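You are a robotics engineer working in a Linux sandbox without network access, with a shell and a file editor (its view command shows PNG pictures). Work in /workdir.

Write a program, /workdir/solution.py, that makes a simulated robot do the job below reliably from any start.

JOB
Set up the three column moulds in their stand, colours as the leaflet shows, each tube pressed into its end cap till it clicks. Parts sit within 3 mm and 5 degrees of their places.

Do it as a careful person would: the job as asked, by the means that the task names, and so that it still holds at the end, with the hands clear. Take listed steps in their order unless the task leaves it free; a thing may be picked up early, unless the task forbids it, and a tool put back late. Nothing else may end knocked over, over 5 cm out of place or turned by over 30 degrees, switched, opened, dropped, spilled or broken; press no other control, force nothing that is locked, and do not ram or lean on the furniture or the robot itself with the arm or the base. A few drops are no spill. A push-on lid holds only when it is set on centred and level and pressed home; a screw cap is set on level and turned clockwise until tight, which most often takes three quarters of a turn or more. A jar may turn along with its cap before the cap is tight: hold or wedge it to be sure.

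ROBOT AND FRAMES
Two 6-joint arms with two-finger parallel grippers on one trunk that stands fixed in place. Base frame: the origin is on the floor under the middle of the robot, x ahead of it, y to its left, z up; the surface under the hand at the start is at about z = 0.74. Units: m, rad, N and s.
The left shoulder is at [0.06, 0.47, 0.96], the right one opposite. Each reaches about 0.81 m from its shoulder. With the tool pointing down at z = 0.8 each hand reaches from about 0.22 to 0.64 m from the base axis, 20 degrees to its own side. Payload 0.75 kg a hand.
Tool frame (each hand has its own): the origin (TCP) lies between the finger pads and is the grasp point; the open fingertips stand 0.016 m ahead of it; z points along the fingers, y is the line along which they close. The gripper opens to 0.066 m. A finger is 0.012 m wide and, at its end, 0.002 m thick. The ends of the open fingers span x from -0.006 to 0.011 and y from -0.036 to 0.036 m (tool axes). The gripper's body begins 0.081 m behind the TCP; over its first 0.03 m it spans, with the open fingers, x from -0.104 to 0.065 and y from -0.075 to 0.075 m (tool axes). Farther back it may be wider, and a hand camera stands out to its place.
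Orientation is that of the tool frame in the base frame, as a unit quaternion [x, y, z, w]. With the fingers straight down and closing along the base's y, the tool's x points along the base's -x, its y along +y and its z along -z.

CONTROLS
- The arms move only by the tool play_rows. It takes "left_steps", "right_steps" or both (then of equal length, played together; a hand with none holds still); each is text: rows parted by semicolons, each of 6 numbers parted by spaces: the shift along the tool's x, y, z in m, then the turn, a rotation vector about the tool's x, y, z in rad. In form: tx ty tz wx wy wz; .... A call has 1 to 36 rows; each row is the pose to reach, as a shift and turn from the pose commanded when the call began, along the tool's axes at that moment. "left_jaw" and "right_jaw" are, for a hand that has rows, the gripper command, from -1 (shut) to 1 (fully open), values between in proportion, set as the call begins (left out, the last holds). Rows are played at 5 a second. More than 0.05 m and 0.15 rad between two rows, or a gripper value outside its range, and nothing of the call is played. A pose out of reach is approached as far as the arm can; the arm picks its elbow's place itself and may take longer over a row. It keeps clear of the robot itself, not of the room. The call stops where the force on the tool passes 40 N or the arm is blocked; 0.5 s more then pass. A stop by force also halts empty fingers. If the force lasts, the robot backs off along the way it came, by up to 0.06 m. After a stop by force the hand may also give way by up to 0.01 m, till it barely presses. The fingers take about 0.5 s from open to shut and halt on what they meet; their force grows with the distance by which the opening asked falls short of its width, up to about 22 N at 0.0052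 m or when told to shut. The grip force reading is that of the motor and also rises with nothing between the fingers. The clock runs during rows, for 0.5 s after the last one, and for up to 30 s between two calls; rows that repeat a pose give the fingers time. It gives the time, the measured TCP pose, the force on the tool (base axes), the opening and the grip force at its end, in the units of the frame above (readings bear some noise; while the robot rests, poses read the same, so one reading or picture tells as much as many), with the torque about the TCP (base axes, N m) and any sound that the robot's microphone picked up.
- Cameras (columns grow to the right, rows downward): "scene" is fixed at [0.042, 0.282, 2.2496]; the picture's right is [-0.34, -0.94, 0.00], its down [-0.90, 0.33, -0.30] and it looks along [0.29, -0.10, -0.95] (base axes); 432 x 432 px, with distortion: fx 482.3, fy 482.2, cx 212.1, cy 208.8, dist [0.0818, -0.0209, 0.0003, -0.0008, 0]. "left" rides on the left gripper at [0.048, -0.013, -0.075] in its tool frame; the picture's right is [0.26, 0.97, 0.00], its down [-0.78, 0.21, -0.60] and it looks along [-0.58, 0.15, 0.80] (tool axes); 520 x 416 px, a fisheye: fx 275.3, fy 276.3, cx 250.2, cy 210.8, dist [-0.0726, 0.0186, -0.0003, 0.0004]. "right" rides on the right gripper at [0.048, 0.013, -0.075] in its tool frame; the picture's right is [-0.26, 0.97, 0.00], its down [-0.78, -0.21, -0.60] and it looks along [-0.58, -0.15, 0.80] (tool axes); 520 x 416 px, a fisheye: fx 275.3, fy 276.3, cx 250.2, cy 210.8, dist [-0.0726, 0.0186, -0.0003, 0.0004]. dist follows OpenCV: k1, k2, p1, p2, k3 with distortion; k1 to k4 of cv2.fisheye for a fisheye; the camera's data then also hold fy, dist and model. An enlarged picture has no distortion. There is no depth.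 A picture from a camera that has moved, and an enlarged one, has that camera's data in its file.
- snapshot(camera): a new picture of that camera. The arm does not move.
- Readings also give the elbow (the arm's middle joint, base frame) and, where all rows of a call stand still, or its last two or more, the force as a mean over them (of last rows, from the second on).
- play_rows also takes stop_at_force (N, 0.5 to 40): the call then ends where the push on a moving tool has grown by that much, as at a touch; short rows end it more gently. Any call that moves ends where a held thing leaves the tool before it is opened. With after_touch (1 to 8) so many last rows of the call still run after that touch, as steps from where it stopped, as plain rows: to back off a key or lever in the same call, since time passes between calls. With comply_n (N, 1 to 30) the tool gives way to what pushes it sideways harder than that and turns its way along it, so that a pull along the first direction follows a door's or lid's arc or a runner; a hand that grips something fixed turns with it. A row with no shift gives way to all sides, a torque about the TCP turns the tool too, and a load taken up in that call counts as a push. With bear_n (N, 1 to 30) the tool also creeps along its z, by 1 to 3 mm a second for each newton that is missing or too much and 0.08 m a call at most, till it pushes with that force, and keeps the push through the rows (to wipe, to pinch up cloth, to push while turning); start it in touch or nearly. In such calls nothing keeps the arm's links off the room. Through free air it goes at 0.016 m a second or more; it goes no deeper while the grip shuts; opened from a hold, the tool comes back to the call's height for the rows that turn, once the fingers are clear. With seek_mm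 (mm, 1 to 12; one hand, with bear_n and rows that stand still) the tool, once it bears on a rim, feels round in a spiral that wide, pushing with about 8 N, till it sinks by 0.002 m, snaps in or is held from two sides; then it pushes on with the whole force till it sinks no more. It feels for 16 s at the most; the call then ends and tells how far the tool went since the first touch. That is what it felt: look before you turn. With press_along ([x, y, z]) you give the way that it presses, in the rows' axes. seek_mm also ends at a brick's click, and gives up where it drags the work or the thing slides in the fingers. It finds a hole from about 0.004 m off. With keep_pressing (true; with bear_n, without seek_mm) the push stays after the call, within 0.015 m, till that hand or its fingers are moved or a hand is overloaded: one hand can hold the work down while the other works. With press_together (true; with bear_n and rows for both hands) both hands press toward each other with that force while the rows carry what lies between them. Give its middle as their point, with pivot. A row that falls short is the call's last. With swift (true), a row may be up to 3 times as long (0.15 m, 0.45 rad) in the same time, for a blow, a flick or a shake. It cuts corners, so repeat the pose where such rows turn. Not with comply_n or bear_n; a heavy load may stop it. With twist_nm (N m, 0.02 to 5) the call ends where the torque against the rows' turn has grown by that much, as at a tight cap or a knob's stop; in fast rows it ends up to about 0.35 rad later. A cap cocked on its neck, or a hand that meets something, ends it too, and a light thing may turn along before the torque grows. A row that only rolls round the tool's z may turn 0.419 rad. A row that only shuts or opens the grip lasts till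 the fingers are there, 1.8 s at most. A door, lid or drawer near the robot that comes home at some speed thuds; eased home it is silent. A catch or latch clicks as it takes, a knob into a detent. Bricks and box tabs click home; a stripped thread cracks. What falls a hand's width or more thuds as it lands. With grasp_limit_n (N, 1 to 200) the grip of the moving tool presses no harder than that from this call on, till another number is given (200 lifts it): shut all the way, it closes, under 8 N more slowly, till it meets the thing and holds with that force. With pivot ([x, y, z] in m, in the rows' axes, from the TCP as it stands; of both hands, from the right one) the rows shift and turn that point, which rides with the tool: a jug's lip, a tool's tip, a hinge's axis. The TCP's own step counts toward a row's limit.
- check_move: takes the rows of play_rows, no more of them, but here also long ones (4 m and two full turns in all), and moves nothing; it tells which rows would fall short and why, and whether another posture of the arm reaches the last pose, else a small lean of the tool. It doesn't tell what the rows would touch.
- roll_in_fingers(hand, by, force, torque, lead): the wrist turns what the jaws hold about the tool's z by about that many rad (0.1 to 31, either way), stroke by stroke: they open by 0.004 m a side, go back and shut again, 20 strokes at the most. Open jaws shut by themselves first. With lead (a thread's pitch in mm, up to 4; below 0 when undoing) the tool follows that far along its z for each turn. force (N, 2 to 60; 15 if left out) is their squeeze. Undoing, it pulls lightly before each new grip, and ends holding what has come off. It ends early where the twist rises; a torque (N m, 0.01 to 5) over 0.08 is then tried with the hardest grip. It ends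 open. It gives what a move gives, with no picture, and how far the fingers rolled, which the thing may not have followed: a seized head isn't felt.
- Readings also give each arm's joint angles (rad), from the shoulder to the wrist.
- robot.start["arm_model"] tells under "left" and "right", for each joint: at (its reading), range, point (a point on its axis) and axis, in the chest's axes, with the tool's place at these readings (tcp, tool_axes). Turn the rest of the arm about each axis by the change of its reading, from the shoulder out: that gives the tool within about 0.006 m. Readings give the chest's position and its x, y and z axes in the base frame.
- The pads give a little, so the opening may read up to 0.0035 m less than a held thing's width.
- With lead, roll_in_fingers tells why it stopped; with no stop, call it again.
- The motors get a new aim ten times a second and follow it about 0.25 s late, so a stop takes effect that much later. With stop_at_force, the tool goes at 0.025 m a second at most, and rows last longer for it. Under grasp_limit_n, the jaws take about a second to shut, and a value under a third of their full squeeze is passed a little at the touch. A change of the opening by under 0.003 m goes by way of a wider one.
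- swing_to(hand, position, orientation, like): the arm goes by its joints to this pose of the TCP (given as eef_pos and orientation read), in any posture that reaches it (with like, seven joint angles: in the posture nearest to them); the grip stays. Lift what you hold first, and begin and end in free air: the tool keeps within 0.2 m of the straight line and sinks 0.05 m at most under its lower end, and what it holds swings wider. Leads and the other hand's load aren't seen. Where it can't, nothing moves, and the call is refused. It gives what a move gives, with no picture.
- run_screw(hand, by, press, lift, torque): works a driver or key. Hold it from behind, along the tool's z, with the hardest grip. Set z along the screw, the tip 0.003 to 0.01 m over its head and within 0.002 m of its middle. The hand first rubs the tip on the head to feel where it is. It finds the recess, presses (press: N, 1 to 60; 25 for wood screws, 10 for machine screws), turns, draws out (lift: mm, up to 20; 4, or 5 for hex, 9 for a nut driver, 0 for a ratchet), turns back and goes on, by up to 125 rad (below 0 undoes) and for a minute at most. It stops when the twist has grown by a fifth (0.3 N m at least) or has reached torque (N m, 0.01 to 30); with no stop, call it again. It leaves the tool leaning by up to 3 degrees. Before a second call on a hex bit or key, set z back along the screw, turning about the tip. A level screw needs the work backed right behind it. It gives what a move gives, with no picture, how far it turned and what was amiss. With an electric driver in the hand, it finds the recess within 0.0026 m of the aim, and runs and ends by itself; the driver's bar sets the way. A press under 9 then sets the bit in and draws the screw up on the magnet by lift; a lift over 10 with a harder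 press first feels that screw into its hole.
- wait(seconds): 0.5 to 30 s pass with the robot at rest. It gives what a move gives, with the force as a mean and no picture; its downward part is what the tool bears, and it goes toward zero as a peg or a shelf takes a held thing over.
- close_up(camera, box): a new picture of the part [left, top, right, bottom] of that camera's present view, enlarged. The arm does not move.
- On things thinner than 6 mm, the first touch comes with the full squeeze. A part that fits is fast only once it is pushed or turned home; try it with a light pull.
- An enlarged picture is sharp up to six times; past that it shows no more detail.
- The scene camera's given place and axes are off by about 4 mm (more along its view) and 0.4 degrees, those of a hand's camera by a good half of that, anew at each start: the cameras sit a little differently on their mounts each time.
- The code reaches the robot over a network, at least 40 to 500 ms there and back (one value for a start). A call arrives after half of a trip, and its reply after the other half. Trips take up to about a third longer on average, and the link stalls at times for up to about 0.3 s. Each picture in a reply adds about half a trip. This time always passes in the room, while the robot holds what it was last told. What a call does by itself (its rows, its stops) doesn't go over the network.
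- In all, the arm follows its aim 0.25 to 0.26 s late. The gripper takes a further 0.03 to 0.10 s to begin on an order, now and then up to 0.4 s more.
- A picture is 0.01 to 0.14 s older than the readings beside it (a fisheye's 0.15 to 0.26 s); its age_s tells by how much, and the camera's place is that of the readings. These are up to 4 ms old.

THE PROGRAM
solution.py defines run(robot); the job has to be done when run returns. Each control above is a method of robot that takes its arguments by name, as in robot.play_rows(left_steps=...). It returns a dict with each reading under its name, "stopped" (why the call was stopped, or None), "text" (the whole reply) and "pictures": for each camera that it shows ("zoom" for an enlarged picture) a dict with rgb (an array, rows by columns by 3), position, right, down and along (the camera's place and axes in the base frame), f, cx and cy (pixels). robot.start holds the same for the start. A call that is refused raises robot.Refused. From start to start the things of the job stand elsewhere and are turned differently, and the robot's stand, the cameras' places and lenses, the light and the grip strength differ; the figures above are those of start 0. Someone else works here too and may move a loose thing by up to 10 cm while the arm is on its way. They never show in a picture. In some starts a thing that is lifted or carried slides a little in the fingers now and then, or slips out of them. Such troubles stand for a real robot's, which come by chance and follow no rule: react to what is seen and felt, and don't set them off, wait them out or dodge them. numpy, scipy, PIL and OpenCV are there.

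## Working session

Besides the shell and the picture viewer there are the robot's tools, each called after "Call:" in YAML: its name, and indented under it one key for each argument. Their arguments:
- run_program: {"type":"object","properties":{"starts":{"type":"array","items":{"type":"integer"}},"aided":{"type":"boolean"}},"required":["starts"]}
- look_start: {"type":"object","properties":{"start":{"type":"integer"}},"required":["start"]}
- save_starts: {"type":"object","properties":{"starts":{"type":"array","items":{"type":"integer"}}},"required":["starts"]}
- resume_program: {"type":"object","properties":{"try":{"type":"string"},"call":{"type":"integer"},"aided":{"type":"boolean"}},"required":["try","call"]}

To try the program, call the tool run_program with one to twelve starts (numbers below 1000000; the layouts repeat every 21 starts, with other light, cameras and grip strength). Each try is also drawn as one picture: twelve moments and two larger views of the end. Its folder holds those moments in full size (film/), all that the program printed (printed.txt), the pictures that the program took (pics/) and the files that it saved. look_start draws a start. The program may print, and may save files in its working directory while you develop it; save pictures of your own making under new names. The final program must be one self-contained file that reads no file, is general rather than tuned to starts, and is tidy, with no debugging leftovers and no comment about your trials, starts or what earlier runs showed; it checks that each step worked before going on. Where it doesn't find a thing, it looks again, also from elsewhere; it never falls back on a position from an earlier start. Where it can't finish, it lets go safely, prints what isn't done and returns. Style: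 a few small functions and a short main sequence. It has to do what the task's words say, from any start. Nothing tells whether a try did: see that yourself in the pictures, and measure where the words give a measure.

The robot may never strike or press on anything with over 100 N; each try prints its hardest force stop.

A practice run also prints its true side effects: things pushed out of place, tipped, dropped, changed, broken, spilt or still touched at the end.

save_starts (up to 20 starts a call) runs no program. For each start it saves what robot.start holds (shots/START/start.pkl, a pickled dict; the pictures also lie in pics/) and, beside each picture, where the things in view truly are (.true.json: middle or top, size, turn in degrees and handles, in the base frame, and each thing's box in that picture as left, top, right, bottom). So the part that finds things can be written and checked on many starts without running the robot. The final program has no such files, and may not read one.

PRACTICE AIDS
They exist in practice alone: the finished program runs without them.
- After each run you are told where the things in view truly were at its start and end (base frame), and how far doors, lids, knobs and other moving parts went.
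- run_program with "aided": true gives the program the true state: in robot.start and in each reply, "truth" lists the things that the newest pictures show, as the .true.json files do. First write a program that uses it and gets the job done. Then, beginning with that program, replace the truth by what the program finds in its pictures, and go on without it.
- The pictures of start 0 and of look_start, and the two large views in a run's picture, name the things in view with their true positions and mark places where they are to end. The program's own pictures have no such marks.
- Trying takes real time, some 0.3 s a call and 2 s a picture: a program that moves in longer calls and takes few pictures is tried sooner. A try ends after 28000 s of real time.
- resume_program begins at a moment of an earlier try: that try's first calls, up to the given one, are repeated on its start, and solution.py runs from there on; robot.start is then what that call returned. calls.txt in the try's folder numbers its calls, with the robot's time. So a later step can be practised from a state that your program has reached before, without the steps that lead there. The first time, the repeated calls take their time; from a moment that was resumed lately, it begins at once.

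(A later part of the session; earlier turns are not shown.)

```bash
cd /workdir; ls; ls runs | tail -30; cmp solution.py runs/036_start200/solution.py && echo same; wc -l src/*.py
```

```text
build.py
dev
mont.py
pics
runs
shots
show.py
solution.py
src
start0
summ.py
tr.sh
037_start217
037_start218
037_start219
037_start220
037_start224
037_start225
037_start232
038_start232
039_start150333
039_start233418
039_start305529
039_start31007
039_start417640
039_start520751
039_start638862
039_start741973
039_start84212
039_start850084
039_start903195
039_start999206
040_start4000
040_start4001
041_start4013
041_start4014
041_start4015
041_start4016
041_start4017
041_start4018
041_start4019
041_start4020
same
  222 src/a_geom.py
  191 src/b_vision.py
  209 src/c_arm.py
  251 src/d_bench.py
  231 src/e_plan.py
  285 src/f_job.py
  117 src/z_dev.py
 1506 total
```

```bash
cd /workdir; cat src/f_job.py
```

```text
# ---------------------------------------------------------------- watching

def best_vantage(bench, watcher, part, postures):
    """The posture from which the watcher sees most of the part, past the other arm in its postures."""
    points = surface(part)
    screens = bench.things(bench.board) + watcher.other.screens(postures[-1], WIDTH[part.kind])
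    busy = np.vstack([*watcher.other.body(postures, OPEN), points + Z * 0.03])
    ranges = np.add((0.16, 0.2, 0.25, 0.31, 0.39), 0.6 * extent(part.kind))
    options = vantages(bench, watcher, part.pose[:3, 3], ranges, busy)

    def merit(q):
        eye = (watcher.tool(q) @ watcher.mount)[:3, 3]
        sight = eye - part.pose[:3, 3]
        effort = 0.04 * norm(q - watcher.q) + 0.05 * strain(q) + 0.15 * bench.whim()
        return visible(screens, points, eye).mean() - 1.5 * norm(sight) - abs(unit(sight)[2] - 0.8) - effort

    DEV.say("vantages", len(options))  #DEV
    return max(options, key=merit, default=watcher.parked())


def both_views(bench, part, centre):
    """Views of both hands' cameras, set right by the stand in them; the scene camera stands in for one that fails."""
    radius = max(0.1, extent(part.kind))
    views = [(arm, arm.look(centre, radius)) for arm in bench.arms]
    views = [view for arm, view in views if steady(bench, arm, view)]
    return views if len(views) == 2 else [*views, bench.look(centre, radius)]


def watch(bench, arm, target, mouth):
    """How far the held part is off the target's mouth; each view is first shifted to agree with the target."""
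    part = arm.held
    views = both_views(bench, part, (mouth[:3, 3] + part.middle) / 2)
    for view in views * (target is not bench.stand):
        seen = locate(view, target, loose(0.001, 0.005, 0.0003), 0.003, bench.screens(target))
        DEV.say("  target", view.lens.get("number"), target, seen, difference(seen.pose @ inv(target.pose) @ mouth, mouth))  #DEV
        if seen.share > 0.5:
            view.pose = shift(mouth[:3, 3] - apply(seen.pose @ inv(target.pose), mouth[:3, 3])) @ view.pose
    for spread, variants in ((0.008, leans(0.08)), (0.02, leans(0.15, 0.3))):
        pose = triangulate(views, part, loose(0.003, 0.05), spread, bench.screens(part), variants)
        if pose is not None:
            part.pose, arm.grip = pose, inv(arm.tool()) @ pose
            DEV.say("OFF", part, target.kind, difference(pose, mouth), DEV.true(part))  #DEV
            return offset(pose, mouth, part.kind not in ROUND)
    raise Setback(f"the {part} can't be made out over its place")


def sits(part, seat):
    leeway = loose(0.006, 0.055, 0.005 if part.kind == "rod" else 0.002)
    return part.pose is not None and abs(offset(part.pose, seat) / leeway).max() < 1


def check_seat(bench, part, slot):
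    """Looks for the part in the slot and notes it as seated if it sits there; a tube has to have clicked."""
    seat = part.pose = bench.seat(part.kind, slot)
    sway = 0.002 if part.kind == "rod" else 0.05
    views = both_views(bench, part, part.middle)
    pose = triangulate(views, part, loose(0.002, sway), 0.008, bench.screens(part), leans(2 * sway))
    part.pose = pose if pose is not None and pose[2, 3] > seat[2, 3] - 0.006 else None
    DEV.say("PLACED", part, pose is not None and offset(pose, seat), DEV.true(part.at(seat)))  #DEV
    if part.kind == "tube" and bench.arms[0].clicked:
        part.pose, part.slot = pose if sits(part, seat) else seat, slot
    elif part.kind != "tube" and sits(part, seat):
        part.slot = slot


def doubts(part):
    """The turns by which a view from afar may have mistaken the part."""
    if part.kind == "yoke":
        return [np.r_[0, 0, 0, angle * part.pose[:3, 1]] for angle in np.arange(-0.8, 0.81, 0.1)]
    return leans(0.2) if part.kind in SQUAT else leans()


def eyed(bench, arm, part, slack, spread, variants=leans()):
    """The part's pose as the camera of the hand over it shows it."""
    view = arm.look((part.middle + arm.tool()[:3, 3]) / 2, 0.03 + extent(part.kind))
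    guesses = [part.at(shift(Z * z) @ part.pose) for z in (0, -0.005, 0.005)]
    fits = [locate(view, guess, slack, spread, bench.screens(part), variants) for guess in guesses]
    fit = max(fits, key=lambda fit: fit.count)
    DEV.say("eyed", part, fit, difference(fit.pose, part.pose))  #DEV
    if fit.share < 0.5:
        part.pose = None
        raise Setback(f"the {part} is not where it was")
    return fit.pose


# ---------------------------------------------------------------- handling

SKID = 0.4  # the soft arm pushes outward by this share of how far it presses down


def take(bench, part, plan):
    """Shuts the hand on the part under it."""
    arm, hold = plan.arm, plan.pick_spin @ plan.hold
    arm.settle(shift(Z * 0.02) @ part.pose @ hold, within=0.002)
    part.pose = eyed(bench, arm, part, loose(0.003, 0.03), 0.004)
    arm.settle(part.pose @ hold, within=0.0015)
    arm.jaws(0)
    DEV.say("shut %.4f" % arm.width, difference(arm.tool(), part.pose @ hold))  #DEV
    if abs(arm.width + 0.002 - WIDTH[part.kind]) > min(0.007, WIDTH[part.kind] / 2):
        arm.jaws(gape(part))
        raise Setback(f"the fingers have missed the {part}")
    arm.held, arm.grip, arm.source = part, inv(arm.tool()) @ part.pose, (part.pose, arm.q)


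def carry(bench, arm, goal, posture):
    """Lifts the held part and brings it over the goal, with the arm near the posture."""
    arm.rise(headroom(bench, arm.held, arm.held.pose))
    travel(bench, arm, arm.towards(shift(Z * headroom(bench, arm.held, goal)) @ goal, arm.grip, q=posture))


def release(arm):
    """Lets go and lifts the fingers clear of the part."""
    arm.follow([arm.q], free=False)
    part, arm.held = arm.held, None
    arm.jaws(gape(part))
    arm.rise(RISE + max(0, surface(part)[:, 2].max() - arm.tool()[2, 3]))


def set_down(arm, pose):
    arm.settle(shift(Z * 0.006) @ pose, arm.grip, within=0.002)
    arm.slide(shift(Z * -0.001) @ pose, arm.grip, pace=0.002, free=False)
    release(arm)


def gates(bench, part, goal, slot):
    """Yields what the part has to go into or over on its way down, each with the part's pose as it gets there."""
    for kind, height in GATES[part.kind]:
        target = next(t for t in (bench.stand, *bench.parts)
                      if t.kind == kind and (t.slot == slot or kind not in ROUND))
        astray = np.eye(4) if target is bench.stand else target.pose @ inv(bench.seat(kind, target.slot))
        mouth = shift(Z * height) @ goal
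        mouth[:2, 3] = apply(astray, mouth[:3, 3])[:2]
        yield target, mouth


def thread(bench, arm, target, mouth):
    """Lines the held part up just over the target's mouth and lowers it till it has gone in."""
    part = arm.held
    spin, inside = 0.3 if part.kind in ROUND else 4, -0.005 if part.kind == "rod" else -0.002
    for width in (0.002, 0.0025, 0.003, 0.002, 0.004, 0.003):
        for _ in range(3):
            arm.settle(shift(Z * HOVER) @ mouth, arm.grip, spin, 0.0013, 3)
            if norm(watch(bench, arm, target, mouth) * (1, 1, 0.1, 0.05, 0.05, 0.12)) < 0.002:
                break
        arm.wriggle(mouth, spin, width, (0.001, -0.0075))
        if inside - 0.002 < offset(part.pose, mouth)[2] < HOVER:
            DEV.say("DEEPER", offset(part.pose, mouth))  #DEV
            arm.wriggle(mouth, spin, width, (-0.006, inside - 0.01))
        miss = watch(bench, arm, target, mouth)
        if miss[2] < inside - norm(miss[3:5]) * WIDTH[part.kind]:
            return
        DEV.say("MISSED", part, target.kind)  #DEV
        if miss[2] > HOVER:
            break
    raise Setback(f"the {part} does not go into its place")


def push_home(arm, seat):
    """Lowers the held part into its seat and lets go; a tube is pressed harder and harder till it clicks."""
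    for depth in (0.002, 0.006, 0.01, 0.016, 0.024, 0.034):
        arm.slide(shift((SKID * arm.inward - Z) * depth) @ seat, arm.grip, 0.3, 0.005, free=False)
        DEV.say("press", depth, offset(arm.tool() @ arm.grip, seat))  #DEV
        if arm.held.kind != "tube" or arm.clicked:
            break
    release(arm)


def insert(bench, arm, goal, slot):
    """Threads the held part while the other hand watches; gives where to push it so that the plays don't add up."""
    steps = list(gates(bench, arm.held, goal, slot))
    postures = np.array([arm.q, arm.towards(goal, arm.grip), arm.towards(steps[0][1], arm.grip)])
    travel(bench, arm.other, best_vantage(bench, arm.other, arm.held.at(shift(Z * HOVER) @ steps[0][1]), postures))
    watch(bench, arm, *steps[0])
    for target, mouth in steps:
        thread(bench, arm, target, mouth)
    return shift((goal - mouth)[:3, 3] * (1, 1, 0)) @ goal


def move(bench, part, slot):
    """Takes the part one move on toward its slot, unless a close look at it calls for another plan."""
    seat = bench.seat(part.kind, slot)
    plan = plan_next(bench, part, seat)
    arm, goal = plan.arm, plan.goal @ plan.put_spin @ inv(plan.pick_spin)
    postures = arm.solve(np.array([shift(Z * rise) @ pose @ plan.pick_spin @ plan.hold for pose, rise in (
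        (part.pose, RISE), (part.pose, 0), (goal, headroom(bench, part, goal)), (goal, 0.002))]))
    if cKDTree(np.vstack(arm.body(postures))).query(arm.other.body(arm.other.q))[0].min() < 0.06:
        travel(bench, arm.other, arm.other.parked())
    travel(bench, arm, postures[0])
    arm.jaws(gape(part))
    planned, part.pose = part.pose, eyed(bench, arm, part, loose(0.008, 0.1, 0.003), 0.02, doubts(part))
    if norm(offset(part.pose, planned)[3:]) > 0.12:
        return
    take(bench, part, plan)
    if not sits(part, seat):
        carry(bench, arm, goal, postures[2])
    if plan.goal is not seat:
        return set_down(arm, goal)
    try:
        push_home(arm, part.pose if sits(part, seat) else insert(bench, arm, goal, slot))
    except Slip:
        arm.rise(RISE)
    check_seat(bench, part, slot)
    if part.pose is None:
        raise Setback(f"the {part} is not in its place")


def let_go(bench):
    """Puts back whatever a hand still holds, and parks the arms."""
    for arm in bench.arms:
        if arm.held:
            travel(bench, arm.other, arm.other.parked())
            with suppress(Slip):
                carry(bench, arm, *arm.source)
                set_down(arm, arm.source[0])
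    park(bench)


# ---------------------------------------------------------------- the job

def start_over(bench, spare, slot):
    """Finds all loose parts anew; a spare part may also have fallen into the slot."""
    let_go(bench)
    for part in bench.parts:
        part.pose = None if part.slot is None else part.pose
    survey(bench, from_above)
    seat = bench.seat(spare[0].kind, slot)
    for part in [part for part in spare if part.pose is None or norm((part.pose - seat)[:3, 3]) < 0.02][:1]:
        park(bench)
        for arm in bench.arms:
            travel(bench, arm, best_vantage(bench, arm, part.at(seat), arm.other.q[None]))
        check_seat(bench, part, slot)
    survey(bench, from_the_hands)


def install(bench, spare, slot):
    """Seats one of the spare parts in the slot, starting over after each setback."""
    bench.setbacks, patience, upset = 0, 16, False
    for arm in bench.arms:
        arm.clicked = False
    while all(part.slot != slot for part in spare):
        if patience <= 0:
            raise Setback(f"the {spare[0]} could not be put into its place")
        at_hand, seat = [part for part in spare if part.pose is not None], bench.seat(spare[0].kind, slot)
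        patience -= 1 if at_hand or upset else 7
        try:
            if upset or not at_hand:
                start_over(bench, spare, slot)
            else:
                move(bench, min(at_hand, key=lambda part: norm((part.pose - seat)[:3, 3])), slot)
            upset = False
        except Setback as setback:
            DEV.say("SETBACK", setback)  #DEV
            print(f"Trying again: {setback}.")
            bench.setbacks, upset = bench.setbacks + 1, True
        DEV.state(bench)  #DEV


def assemble(bench, colours):
    """Seats the parts kind by kind; the slot farthest from where they wait comes first."""
    for kind in SEAT:
        parts = [part for part in bench.parts if part.kind == kind]
        leftward = sum(part.middle[1] - bench.stand.middle[1] for part in parts if part.pose is not None)
        for slot in (1,) if kind == "yoke" else (2, 1, 0) if leftward > 0 else (0, 1, 2):
            if any(part.slot == slot for part in parts): continue  #DEV
            fitting = [part for part in parts if part.colour == colours[slot] or part.colour not in PAINTS]
            install(bench, [part for part in fitting if part.slot is None], slot)


def run(robot):
    bench = Bench(robot)
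    try:
        survey(bench, from_above)
        for arm in bench.arms:
            calibrate(bench, arm)
        survey(bench, from_the_hands)
        DEV.state(bench)  #DEV
        assemble(bench, read_leaflet(bench))
    except Exception as reason:
        DEV.say("GIVEUP", reason, traceback.format_exc())  #DEV
        print(f"Stopping: {reason}. Not in place: {', '.join(str(part) for part in bench.parts if part.slot is None)}.")
    for _ in range(3):
        with suppress(Setback, robot.Refused):
            return let_go(bench)
```

```bash
cd /workdir; cat src/c_arm.py src/a_geom.py
```

```text
# ---------------------------------------------------------------- arms

UPPER_ARM, ELBOW_CRANK, FOREARM, HAND = 0.3059, 0.1974, 0.3, 0.1997
OPEN = 0.066
WIDTH = {"cap": 0.057, "guide": 0.055, "tube": 0.053, "rod": 0.008, "yoke": 0.022}  # where the fingers hold a part
# How far each joint stays behind its command: always, and for each metre of lever that the hand's weight has on it.
FRICTION, DRAG, SAG = np.array([[2.3, 4.8, 6.4, 3, 3.5, 5.3], [0, 31, 0, 0, 0, 0], [0, 52, 22, 94, 16, 0]]) / 1000
EASY_JOINTS = np.array([1, 0, 1, 0.5, 1, 0])
FLAW_SIZES = np.r_[0.015, 0.015, 0.02, 0.05, 0.05, 0.05, loose(0.01, 0.003, 0.004), 0.02, 0.02, 0.02]
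WAISTS = (1.45, 2.0, 2.6, -0.3, -0.9, -1.45)  # how far outward a parked arm may be turned, the usual first
CAMERA_AXES = np.array([[0.256, 0.9666, 0], [-0.7757, 0.2054, -0.5967], [-0.5768, 0.153, 0.8025]]).T
FINGER = np.array([(x, y, 16 - back) for back in (0, 8, 16, 26, 36, 48, 61, 74)
                   for x in np.linspace(max(-1 - 0.37 * back, -25), min(9 + 0.35 * back, 31), 2 + back // 18)
                   for y in np.linspace(0.094 * back, min(2.5 + 0.44 * back, 27), 2 + back // 30)]) * MM
HOUSING = np.vstack([block((-20, 25), (-77, 77), (-100, -70)), block((38, 66), (-27, 27), (-94, -70)),
                     block((-112, -88), (-25, 25), (-125, -100)), block((-88, -40), (-25, 25), (-142, -112)),
                     block((-42, 30), (-36, 36), (-235, -100), 20)]) * MM
SLEEVE = block((-24, 24), (-28, 28), (0, 290), 48) * MM


def hand_points(opening):
    finger = FINGER + Y * opening / 2
    return np.vstack([finger, finger * (1, -1, 1), HOUSING])


class Arm:
    """One arm. Joint angles are as the motors read them; poses are true ones, by what its camera has taught."""

    def __init__(self, robot, name):
        self.robot, self.name, self.side = robot, name, 1 if name == "left" else -1
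        self.shoulder = np.add(robot.start["arm_model"][name]["point"][1], robot.start["chest position"])
        mirror = np.diag([1, self.side, 1])
        axes = mirror @ CAMERA_AXES * (self.side, 1, 1)
        self.mount = shift(mirror @ (0.048, -0.013, -0.075)) @ turn(Rotation.from_matrix(axes).as_rotvec())
        self.sightings, self.flaws = [], np.zeros(len(FLAW_SIZES))
        self.friction, self.opening, self.clicked = FRICTION, OPEN, False
        self.other = self.held = self.grip = self.source = None
        self.read(robot.start)
        self.command = self.q - SAG * self.levers(self.q)

    def links(self, q):
        """The poses of elbow and tool for ideal joints."""
        q = np.moveaxis(q, -1, 0)
        upper_arm = shift(self.shoulder) @ turn(Z, q[0]) @ turn(Y, q[1] + ELBOW_CRANK)
        elbow = upper_arm @ shift(Z * UPPER_ARM) @ turn(Y, q[2] - ELBOW_CRANK)
        return elbow, elbow @ shift(Z * FOREARM) @ turn(Z, q[3]) @ turn(Y, q[4]) @ turn(Z, q[5]) @ shift(Z * HAND)

    def tool(self, q=None, flaws=None):
        q, flaws = self.q if q is None else q, self.flaws if flaws is None else flaws
        return shift(flaws[6:9]) @ self.links(q + flaws[:6])[1] @ motion(flaws[9:], 0 * Z)

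    def parked(self, waist=WAISTS[0]):
        return np.array([self.side * waist, -0.45, 1.9, 0, 1.55, 0])

    @property
    def inward(self):
        return -apply(turn(Z, self.q[0]), X)

    def jacobian(self, q, point=np.eye(4)):
        poses = self.tool(q + 1e-5 * np.eye(7, 6)) @ point
        return difference(poses[:6], poses[6]).T / 1e-5

    def levers(self, q):
        heights = (self.tool(q[..., None, :] + 1e-5 * np.eye(7, 6)) @ shift(Z * -0.12))[..., 2, 3]
        return (heights[..., 6:] - heights[..., :6]) / 1e-5

    def solve(self, poses):
        """The joint angles for tool poses; NaN where the arm does not get there."""
        poses = shift(-self.flaws[6:9]) @ poses @ inv(motion(self.flaws[9:], 0 * Z))
        x, y, z = np.moveaxis(poses[..., :3, 3] - HAND * poses[..., :3, 2] - self.shoulder, -1, 0)
        span = x * x + y * y + z * z - UPPER_ARM ** 2 - FOREARM ** 2
        bend = np.arccos(np.clip(span / (2 * UPPER_ARM * FOREARM), -1, 1))
        waist = np.arctan2(y, x)
        lift = np.arctan2(np.hypot(x, y), z) - np.arctan2(FOREARM * np.sin(bend), UPPER_ARM + FOREARM * np.cos(bend))
        m = turn(Y, -lift - bend) @ turn(Z, -waist) @ poses
        twist, roll = np.arctan2(m[..., 1, 2], m[..., 0, 2]), np.arctan2(m[..., 2, 1], -m[..., 2, 0])
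        pitch = np.arccos(m[..., 2, 2].clip(-1, 1))
        fine = ((bend > 0.2) & (bend < 2.5) & (np.hypot(x, y) > 0.19) & (lift < 1.39) & (abs(twist) < 2.9)
                & (abs(roll) < 3) & (pitch > 0.15) & (pitch < np.where(abs(roll) < 1.8, 2, 1.65)))
        q = np.stack([waist, lift - ELBOW_CRANK, bend + ELBOW_CRANK, twist, pitch, roll], -1) - self.flaws[:6]
        return np.where(fine[..., None], q, np.nan)

    def learn(self, camera_pose):
        """Fits the arm's flaws to the places where its camera was seen to be."""
        self.sightings = [s for s in self.sightings if abs(s[0] - self.q).max() > 0.1]
        self.sightings.append((self.q, camera_pose @ inv(self.mount)))
        DEV.note("sight", self.name, self.q, camera_pose @ inv(self.mount))  #DEV
        postures, seen = map(np.array, zip(*self.sightings))

        def misses(flaws):
            return np.append(difference(self.tool(postures, flaws), seen) / loose(0.001, 0.004), flaws / FLAW_SIZES)
        now = misses(self.flaws)
        slopes = np.stack([(misses(self.flaws + 1e-5 * e) - now) / 1e-5 for e in np.eye(len(self.flaws))], 1)
        self.flaws = self.flaws - np.linalg.lstsq(slopes, now, rcond=None)[0]

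    def body(self, q, opening=None):
        """Points on hand and forearm, for one or many postures."""
        elbow = shift(self.flaws[6:9]) @ self.links(q + self.flaws[:6])[0]
        return np.concatenate([apply(self.tool(q), hand_points(opening or self.opening)), apply(elbow, SLEEVE)], -2)

    def screens(self, q, width):
        """The hand as things that hide others."""
        fingers = self.tool(q) @ shift(X * 0.003) @ turn(Z, np.array([0, np.pi])) @ shift(Y * width / 2)
        return [Thing("palm", "black", self.tool(q)), *(Thing("finger", "black", pose) for pose in fingers)]

    def look(self, centre, radius):
        return close_up(self.robot, self.name, self.tool() @ self.mount, centre, radius)

    def read(self, reply):
        q = np.delete(reply[self.name + "_joint angles"], 2) * (-self.side, 1, 1, -self.side, 1, -self.side)
        miss = reply[self.name + "_eef_pos"] - self.links(q)[1][:3, 3]
        slopes = self.jacobian(q)[:3]
        self.q = q + slopes.T @ np.linalg.solve(slopes @ slopes.T + 0.02 * np.eye(3), miss)
        self.width = reply[self.name + "_gripper_width"]
        self.clicked |= any(sound in reply["text"].partition("heard:")[2] for sound in ("snap", "click"))

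    def play(self, commands, **options):
        """Sends joint commands as rows, split where they would be too long."""
        rows = [self.command]
        for q in commands:
            step = difference(self.links(q)[1], self.links(rows[-1])[1])
            rows += list(np.linspace(rows[-1], q, int(max(norm(step[:3]) / 0.047, norm(step[3:]) / 0.145)) + 2)[1:])
        for k in range(1, len(rows), 36):
            steps = inv(self.links(self.command)[1]) @ self.links(np.array(rows[k:k + 36]))[1]
            text = ";".join(" ".join(f"{v:.6f}" for v in difference(step, np.eye(4))) for step in steps)
            reply = self.robot.play_rows(**{self.name + "_steps": text}, **options)
            self.read(reply)
            self.other.read(reply)
            self.command = rows[k:k + 36][-1]
            short = "out of reach" in reply["text"]
            if reply["stopped"] or short:
                self.command = self.q if reply["stopped"] else self.q - SAG * self.levers(self.q)
            self.check_grip()
            if reply["stopped"] or short:
                raise Setback(f"the {self.name} arm was {reply['stopped'] or 'at the end of its reach'}")

    def check_grip(self):
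        part = self.held
        if part:
            part.pose = self.tool() @ self.grip
        if part and self.width < 0.4 * WIDTH[part.kind]:
            part.pose = self.held = None
            self.jaws(self.opening)
            raise Slip(f"the {part} has left the fingers")

    def follow(self, path, free=True, **options):
        """Goes through the postures, each joint led by its friction; where the way is free it learns from its miss."""
        leads = [np.zeros(6)]
        for step in np.diff([self.q, *path], axis=0):
            leads.append(np.where(abs(step) > 0.0003, np.sign(step), leads[-1]))
        begin = self.q  #DEV
        levers = self.levers(np.array(path))
        resting = path - SAG * levers
        commands = resting + leads[1:] * (self.friction + DRAG * levers)
        self.play([*commands, commands[-1], commands[-1], resting[-1]], **options)
        miss = (path[-1] - self.q).clip(-0.02, 0.02)
        DEV.note("follow", self.name, path[-1], path[-1] - begin, miss, resting[-1] - path[-1], self.friction + DRAG * levers[-1], difference(self.tool(), self.tool(path[-1])), free)  #DEV
        if free:
            self.command = self.command - miss * (0.4, 0.55, 0.3, 0.3, 0.3, 0.3)
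            lesson = leads[-1] * miss * (0.1, 0.25, 0.06, 0.03, 0.06, 0.03)
            self.friction = (self.friction + lesson).clip(-0.2 * DRAG, 0.013)

    def towards(self, pose, point=np.eye(4), spin=1.0, q=None):
        """The nearest posture that brings a point of the tool to the pose; spin weighs its turn about the vertical."""
        q = self.q if q is None else q
        weight = np.array([1, 1, 1, 0.1, 0.1, 0.1 * spin])
        for _ in range(4):
            slopes, miss = self.jacobian(q, point) * weight[:, None], weight * offset(pose, self.tool(q) @ point, spin)
            q = q + np.linalg.solve(slopes.T @ slopes + 2e-4 * np.eye(6), slopes.T @ miss)
        return q

    def line(self, pose, point, spin, pace):
        """The postures that take a point of the tool straight to the pose."""
        begin, path = self.tool() @ point, [self.q]
        step = offset(pose, begin, spin)
        for part in np.linspace(0, 1, int(max(norm(step[:3]) / pace, norm(step[3:5]) / 0.06)) + 2)[1:]:
            path.append(self.towards(motion(step * part, begin[:3, 3]) @ begin, point, spin, path[-1]))
        return np.array(path[1:])

    def slide(self, pose, point=np.eye(4), spin=1.0, pace=0.012, **options):
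        self.follow(self.line(pose, point, spin, pace), **options)

    def wriggle(self, mouth, spin, width, heights):
        """Lowers what it holds between two heights over the mouth, circling by the easy joints to find its way in."""
        rows, corners = np.arange(33), [self.q, *(self.towards(shift(Z * z) @ mouth, self.grip, spin) for z in heights)]
        path = np.stack([np.interp(rows, (-1, 3, 24), joint) for joint in np.transpose(corners)], 1)
        path[4:, 1] = path[4:, 1].clip(path[3, 1] + 0.001)  # a shoulder on its way up would yield to the rim
        circling = 0.65 * np.exp(0.8j * rows) + 0.35 * np.exp(0.35j * rows)
        sweep = np.interp(rows, (2, 6, 28, 32), (0, 0.6 * width, width, 0)) * circling
        slopes = self.jacobian(path[-1], self.grip)[:3] * EASY_JOINTS
        easy = slopes.T @ inv(slopes @ slopes.T + 0.0003 * np.eye(3))
        self.follow(path + np.c_[sweep.real, sweep.imag] @ easy.T[:2] * EASY_JOINTS, free=False)

    def rise(self, height, inward=0.0):
        self.slide(shift(Z * height + self.inward * inward) @ self.tool())

    def settle(self, pose, point=np.eye(4), spin=1.0, within=0.001, tries=4):
        """Moves a point of the tool to the pose, again and again till the readings agree."""
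        for _ in range(tries):
            miss = offset(pose, self.tool() @ point, spin)
            if norm(miss * (1, 1, 0.35, 0.03, 0.03, 0.03 * spin)) < within:
                return
            self.slide(pose, point, spin)

    def jaws(self, opening):
        self.opening = opening or self.opening
        self.play([self.command] * 3, **{self.name + "_jaw": float(np.clip(2 * opening / OPEN - 1, -1, 1))})
"""Sets up the three column moulds: end caps, yoke, tubes, rods and rod guides, in the leaflet's order.

Things are found by fitting the edges of their shapes to enlarged pictures. One hand carries a part while the
other hand's camera watches it into its place. Shapes are given in mm, everything else in m and rad.
"""
from collections import namedtuple
from contextlib import suppress
from dataclasses import dataclass, replace
from itertools import chain, product

import cv2
import numpy as np
from numpy.linalg import inv, norm
from scipy.spatial import cKDTree
from scipy.spatial.transform import Rotation

MM = 0.001
X, Y, Z = np.eye(3)
TABLE_Z, BOARD_Z = 0.740, 0.749

# A solid is a round (size: radius) or square (size: half sides) slab with round holes (y, radius) down to floor.
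Solid = namedtuple("Solid", "z0 z1 size holes floor y rims", defaults=((), -1, 0, None))
Wire = namedtuple("Wire", "start end")
PITCH = 72
SHAPES = {
    "stand": [Solid(0, 18, (55, 155), [(k * PITCH, 29.05) for k in (-1, 0, 1)], 10.5),
              *(Solid(*size, y=y) for y in (-135, 135) for size in ((18, 68, 9), (68, 86, 5), (88, 89, 3.5)))],
    "yoke": [Solid(0, 12, (34, 106), [(k * PITCH, 25.8) for k in (-1, 0, 1)]),
             *(Solid(0, 12, (16, 24.5), [(k * 135, 5.6)], y=k * 130.5) for k in (-1, 1))],
    "cap": [Solid(0, 24, 28.4, [(0, 26.4)], 2.7)],
    "tube": [Solid(0, 110, 25, [(0, 21.9)], 70, rims=[0, 110]), Solid(98, 110, 27.5, [(0, 25)], rims=[110])],
    "rod": [Solid(0, 4, 20.8, [(0, 18.5)]), Solid(4, 146, 4), Solid(149, 150, 2.2)],
    "guide": [Solid(8, 21, 27.5, [(0, 18.05)], rims=[21]), Solid(0, 8, 21.3, [(0, 18.05)], rims=[0]),
              Solid(6, 21, 8.2, [(0, 5)])],
    "leaflet": [Solid(-4, 0, (148.5, 210))],
    "board": [Solid(-9, 0, (150, 425))],
    "battens": [Solid(0, 16, (46, 4), y=y) for y in (-36, 36)],
    "trunk": [Solid(600, 832, (128, 620)), *(Solid(832, 1000, 85, y=y) for y in (-470, 470))],
    "finger": [Solid(z, z + 19, (8 + 0.37 * (5 - z), 3 + 0.2 * (5 - z)), y=2.5 + 0.2 * (5 - z))
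               for z in (-2, -21, -40, -59)],
    "palm": [Solid(-100, -70, (24, 77)), Solid(-140, -95, (112, 26)), Solid(-240, -95, (42, 36))],
    "fingers": [Wire((a[0], k * a[1], a[2]), (b[0], k * b[1], b[2])) for k in (-1, 1) for a, b in (
        ((-22.2, 38.7, -45), (-0.8, 33, 15.8)),
        ((-0.8, 33, 15.8), (9, 33.3, 16.6)),
        ((9, 33.3, 16.6), (16.7, 50.4, -22)))],
}
HEIGHT = {"stand": 18, "yoke": 12, "cap": 24, "tube": 110, "rod": 150, "guide": 21, "leaflet": 0, "fingers": 0}
ROUND, SQUAT = ("cap", "tube", "rod", "guide"), ("cap", "guide")


class Setback(Exception):
    """A step did not work out."""


class Slip(Setback):
    """A part has left the fingers."""


@dataclass(eq=False)
class Thing:
    kind: str
    colour: str
    pose: np.ndarray = None
    slot: int = None
    riders: tuple = ()  # things that move with it, with poses in its frame

    def __str__(self):
        return f"{self.colour} {self.kind}"

    def at(self, pose):
        return replace(self, pose=pose)

    @property
    def middle(self):
        return apply(self.pose, Z * HEIGHT[self.kind] * MM / 2)


# ---------------------------------------------------------------- geometry

def unit(v):
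    return v / np.maximum(norm(v, axis=-1, keepdims=True), 1e-12)


def shift(v):
    v = np.asarray(v, float)
    pose = np.tile(np.eye(4), v.shape[:-1] + (1, 1))
    pose[..., :3, 3] = v
    return pose


def turn(axis, angle=1.0):
    v = np.multiply.outer(angle, axis)
    pose = shift(0 * v)
    pose[..., :3, :3] = Rotation.from_rotvec(v.reshape(-1, 3)).as_matrix().reshape(v.shape + (3,))
    return pose


def apply(pose, points):
    return points @ np.swapaxes(pose[..., :3, :3], -1, -2) + (pose[..., None, :3, 3] if pose.ndim > 2 else pose[:3, 3])


def motion(step, pivot):
    """The transform that shifts by step[:3] and turns by step[3:] about the pivot."""
    return shift(pivot + step[:3]) @ turn(step[3:]) @ shift(-pivot)


def difference(a, b):
    """The shift and turn that take pose b to pose a."""
    turned = Rotation.from_matrix(a[..., :3, :3] @ np.swapaxes(b[..., :3, :3], -1, -2))
    return np.concatenate([a[..., :3, 3] - b[..., :3, 3], turned.as_rotvec()], -1)


def offset(a, b, spin=0):
    """Like difference, for things that look the same after half a turn about their axis or, without spin, any turn."""
    if not spin:
        return np.r_[a[:3, 3] - b[:3, 3], np.cross(b[:3, 2], a[:3, 2])]
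    return min(difference(a, b), difference(a @ turn(Z, np.pi), b), key=norm)


def tilt(pose):
    return np.arccos(np.clip(pose[2, 2], -1, 1))


def line_points(a, b, step):
    a, b = np.array(a, float), np.array(b, float)
    n = int(norm(b - a) / step)
    return np.linspace(a, b, n + 2)[1:-1], np.tile(unit(b - a), (n, 1))


def ring_points(centre, radius):
    t = np.linspace(0, 2 * np.pi, int(max(8, 2.2 * radius)), endpoint=False)[:, None]
    return centre + radius * (np.cos(t) * X + np.sin(t) * Y), np.cos(t) * Y - np.sin(t) * X


def solid_edges(s, eye):
    """Yields points and tangents along the edges and outlines of a solid, as seen from the eye."""
    if isinstance(s, Wire):
        yield line_points(s.start, s.end, 1.5)
        return
    foot, top = np.array([[0, s.y, s.z0], [0, s.y, s.z1]], float)
    for (y, radius), z in product(s.holes, s.rims or (s.z1, max(s.z0, s.floor))):
        yield ring_points((0, y, z), radius)
    if not np.isscalar(s.size):
        corners = top + np.array([[1, 1, 0], [1, -1, 0], [-1, -1, 0], [-1, 1, 0]]) * (*s.size, 0)
        yield from (line_points(corners[k - 1], corners[k], 5) for k in range(4))
        return
    side = unit(np.cross(Z, eye - top))
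    near = min(1, s.size / norm((eye - top)[:2]))
    yield ring_points(foot, s.size)
    yield ring_points(top, s.size)
    for k in (-1, 1):
        out = s.size * (near * np.cross(side, Z) + k * np.sqrt(1 - near ** 2) * side)
        yield line_points(foot + out, top + out, 3)


def hidden(thing, points, eye, skin):
    """Which of the points the thing, less its skin, hides from the eye."""
    p = apply(inv(thing.pose), points) / MM
    ray = apply(inv(thing.pose), eye) / MM - p + 1e-9
    out = np.zeros(len(p), bool)
    for s in (s for s in SHAPES[thing.kind] if isinstance(s, Solid)):
        w, l = np.broadcast_to(s.size, 2) - skin
        t = (np.array([[[-w, s.y - l, s.z0 + skin]], [[w, s.y + l, s.z1 - skin]]]) - p) / ray
        enter, leave = t.min(0).max(1).clip(0), t.max(0).min(1).clip(None, 1)
        if np.isscalar(s.size):
            q, flat = p[:, :2] - (0, s.y), (ray[:, :2] ** 2).sum(1)
            mid = -(q * ray[:, :2]).sum(1) / flat
            half = np.sqrt((mid ** 2 - ((q * q).sum(1) - w * w) / flat).clip(0))
            enter, leave = np.maximum(enter, mid - half), np.minimum(leave, mid + half)
        hit, ends = leave > enter, p + np.stack([enter, leave])[..., None] * ray
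        for y, radius in s.holes:
            within = np.hypot(ends[..., 0], ends[..., 1] - y) < radius + skin
            hit &= ~(within & (ends[..., 2] > s.floor - skin)).all(0)
        out |= hit
    return out


def visible(things, points, eye, skin=0.25):
    """Which of the points none of the things hides from the eye."""
    seen = np.ones(len(points), bool)
    for thing in things:
        seen[seen] = ~hidden(thing, points[seen], eye, skin)
    return seen


def distance(things, points):
    """How far each point is from the nearest of the things; holes count as filled, pins as stouter than they are."""
    out = np.full(points.shape[:-1], 1000.0)
    for thing in things:
        x, y, z = np.moveaxis(apply(inv(thing.pose), points) / MM, -1, 0)
        for s in SHAPES[thing.kind]:
            if np.isscalar(s.size):
                beside = np.hypot(x, y - s.y) - max(s.size, 10)
            else:
                beside = np.maximum(abs(x) - s.size[0], abs(y - s.y) - s.size[1])
            over = np.maximum(s.z0 - z, z - s.z1)
            out = np.minimum(out, np.maximum(np.maximum(beside, over), 0.707 * (beside + over)))
    return out * MM


def block(xs, ys, zs, step=14):
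    """Points on the faces of a box."""
    axes = [np.linspace(a, b, int(np.ceil((b - a) / step)) + 1) for a, b in (xs, ys, zs)]
    return np.array([p for p in product(*axes) if any(v in limits for v, limits in zip(p, (xs, ys, zs)))])


def surface(thing):
    """Points spread over the thing."""
    points = []
    for s in SHAPES[thing.kind]:
        if np.isscalar(s.size):
            levels = np.linspace(s.z0, s.z1, (s.z1 - s.z0) // 15 + 2)
            points += [ring_points((0, s.y, z), s.size)[0][::4] for z in levels]
        else:
            points.append(block((-s.size[0], s.size[0]), (s.y - s.size[1], s.y + s.size[1]), (s.z0, s.z1), 24))
    return apply(thing.pose, np.vstack(points) * MM)


def extent(kind):
    """The radius of the ball that a thing fills."""
    thing = Thing(kind, "", np.eye(4))
    return norm(surface(thing) - thing.middle, axis=1).max()
```

```bash
cd /workdir; cat src/z_dev.py build.py; cat runs/041_start4020/printed.txt
```

```text
# ---------------------------------------------------------------- development harness
import pickle, time, traceback


class Dev:
    views = 4

    def __init__(self):
        self.log, self.t0, self.n, self.zooms, self.truth, self.clock, self.spent = [], time.time(), 0, 0, [], 0, {}

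    def fmt(self, a):
        if isinstance(a, Fit):
            return f"fit[{self.fmt(a.pose)} s{a.share:.2f} n{a.count:.0f}]"
        if isinstance(a, Plan):
            z = a.hold[:3, 2]
            return f"plan[{a.cost:.1f} {a.arm.name} h{a.hold[2, 3] * 1000:.0f} lean{np.degrees(np.arctan2(z[0], -z[2])):.0f} goal {self.fmt(a.goal)}]"
        if isinstance(a, np.ndarray) and a.shape == (4, 4):
            return "(%.1f %.1f %.1f t%.1f)" % (*(a[:3, 3] * 1000), np.degrees(tilt(a)))
        if isinstance(a, np.ndarray) and a.shape == (6,):
            return "<%.1f %.1f %.1f|%.1f %.1f %.1f>" % (*(a[:3] * 1000), *np.degrees(a[3:]))
        return str(a)

    def say(self, *a):
        line = f"#{self.n} z{self.zooms} {self.clock:.0f}s/{time.time() - self.t0:.0f} " + " ".join(map(self.fmt, a))
        with open("trace.txt", "a") as f:
            f.write(line + "\n")

    def note(self, *a):
        self.log.append((self.n, self.zooms) + a)

    def fit(self, view, thing, best, screens):
        pack = lambda t: (t.kind, t.colour, t.pose, None, [pack(r) for r in t.riders])
        self.note("fit", view.lens.get("number"), view.pose, pack(thing), tuple(best), [pack(t) for t in screens])

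    def true(self, thing):
        ts = [t for t in self.truth if t["name"].endswith(thing.kind)]
        t = min(ts, key=lambda t: norm(t["centre"] - thing.middle), default=None)
        return t and f"true({t['centre'][0] * 1000:.0f} {t['centre'][1] * 1000:.0f} {t['centre'][2] * 1000:.0f} t{t['tilt']})"

    def drift(self):
        bench = self.bench
        view = bench.look(bench.stand.middle, 0.19)
        fit = locate(view, bench.stand, (0.003, 0.003, 0.00005, 0.0002, 0.0002, 0.02), 0.004, bench.screens(bench.stand))
        self.say("DRIFT", fit, difference(fit.pose, bench.stand.pose))

    def state(self, bench):
        self.bench = bench
        pack = lambda t: (t.pose, t.slot)
        arms = [{k: (bench.parts.index(v) if isinstance(v, Thing) else list(v) if isinstance(v, list) else v) for k, v in vars(a).items() if k not in ("robot", "other")} for a in bench.arms]
        self.note("state", bench.camera, [pack(t) for t in (bench.stand, bench.board, bench.leaflet, *bench.parts)], arms)
        self.say("STATE")
        self.save()

    def restore(self, bench, run, call):
        log = pickle.load(open(f"/workdir/runs/{run}/log.pkl", "rb"))
        _, _, _, bench.camera, things, arms = [e for e in log if e[2] == "state" and e[0] == call][-1]
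        for t, (pose, slot) in zip((bench.stand, bench.board, bench.leaflet, *bench.parts), things):
            t.pose, t.slot = pose, slot
        for a, d in zip(bench.arms, arms):
            vars(a).update(d)
            a.held = None if a.held is None else bench.parts[a.held]
        self.n = call

    def save(self):
        pickle.dump(self.log, open("log.pkl", "wb"))


class Spy:
    def __init__(self, robot):
        self.robot, self.start, self.Refused = robot, dict(robot.start), robot.Refused
        DEV.truth = robot.start.get("truth", [])

    def __getattr__(self, name):
        def call(**k):
            t = time.time()
            r = getattr(self.robot, name)(**k)
            DEV.n += 1
            DEV.spent[name] = DEV.spent.get(name, 0) + time.time() - t
            DEV.truth, DEV.clock = r.get("truth", DEV.truth), r.get("clock", DEV.clock)
            if "zoom" in r.get("pictures", {}):
                DEV.zooms += 1
                r["pictures"]["zoom"]["number"] = DEV.zooms
            DEV.note("call", name, k, {a: b for a, b in r.items() if a != "pictures"})
            extra = [l for l in r["text"].split("\n") if not l.startswith(("left_", "right_", "clock", "chest", "left joints", "right joints", "stops so far"))]
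            if extra and name != "close_up":
                DEV.say("REPLY", name, r["stopped"], extra)
            return r
        return call


def resumed(robot, run, call):
    robot.start = pickle.load(open(f"/workdir/runs/{run}/start.pkl", "rb"))
    pickle.dump(robot.start, open("start.pkl", "wb"))
    bench = Bench(robot)
    DEV.restore(bench, run, call)
    return bench


DEV = Dev()
job = run


def run(robot):
    try:
        spy = Spy(robot)
        if "arm_model" in robot.start and len(robot.start.get("pictures", {})) == 3:
            pickle.dump(robot.start, open("start.pkl", "wb"))
        (globals().get("experiment") or job)(spy)
        hasattr(DEV, "bench") and DEV.drift()
    except Exception:
        DEV.say(traceback.format_exc())
        print(traceback.format_exc()[-700:])
    finally:
        DEV.say("END", {k: round(v) for k, v in DEV.spent.items()})
        DEV.save()
"""build.py [dev [experiment.py] | final]"""
import sys,glob
mode=sys.argv[1] if len(sys.argv)>1 else 'dev'
s=''.join(open(f).read() for f in sorted(glob.glob('/workdir/src/[a-y]_*.py')))
lib=s+open('/workdir/src/z_dev.py').read()
open('/workdir/dev/lib.py','w').write(lib)
if mode=='final':
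    s=''.join(l for l in s.splitlines(True) if not l.rstrip().endswith('#DEV'));assert 'DEV' not in s
else: s=lib+''.join(open(f).read() for f in sys.argv[2:])
compile(s,'solution.py','exec');open('/workdir/solution.py','w').write(s);print(len(s.splitlines()),'lines')
Trying again: the yellow guide does not go into its place.
Trying again: the yellow guide does not go into its place.
Trying again: the yellow guide does not go into its place.
Trying again: the yellow guide does not go into its place.
Trying again: the yellow guide does not go into its place.
Trying again: the yellow guide does not go into its place.
Trying again: the yellow guide does not go into its place.
Trying again: the yellow guide does not go into its place.
Trying again: the right arm has no clear way.
Stopping: the yellow guide could not be put into its place. Not in place: yellow guide.
```

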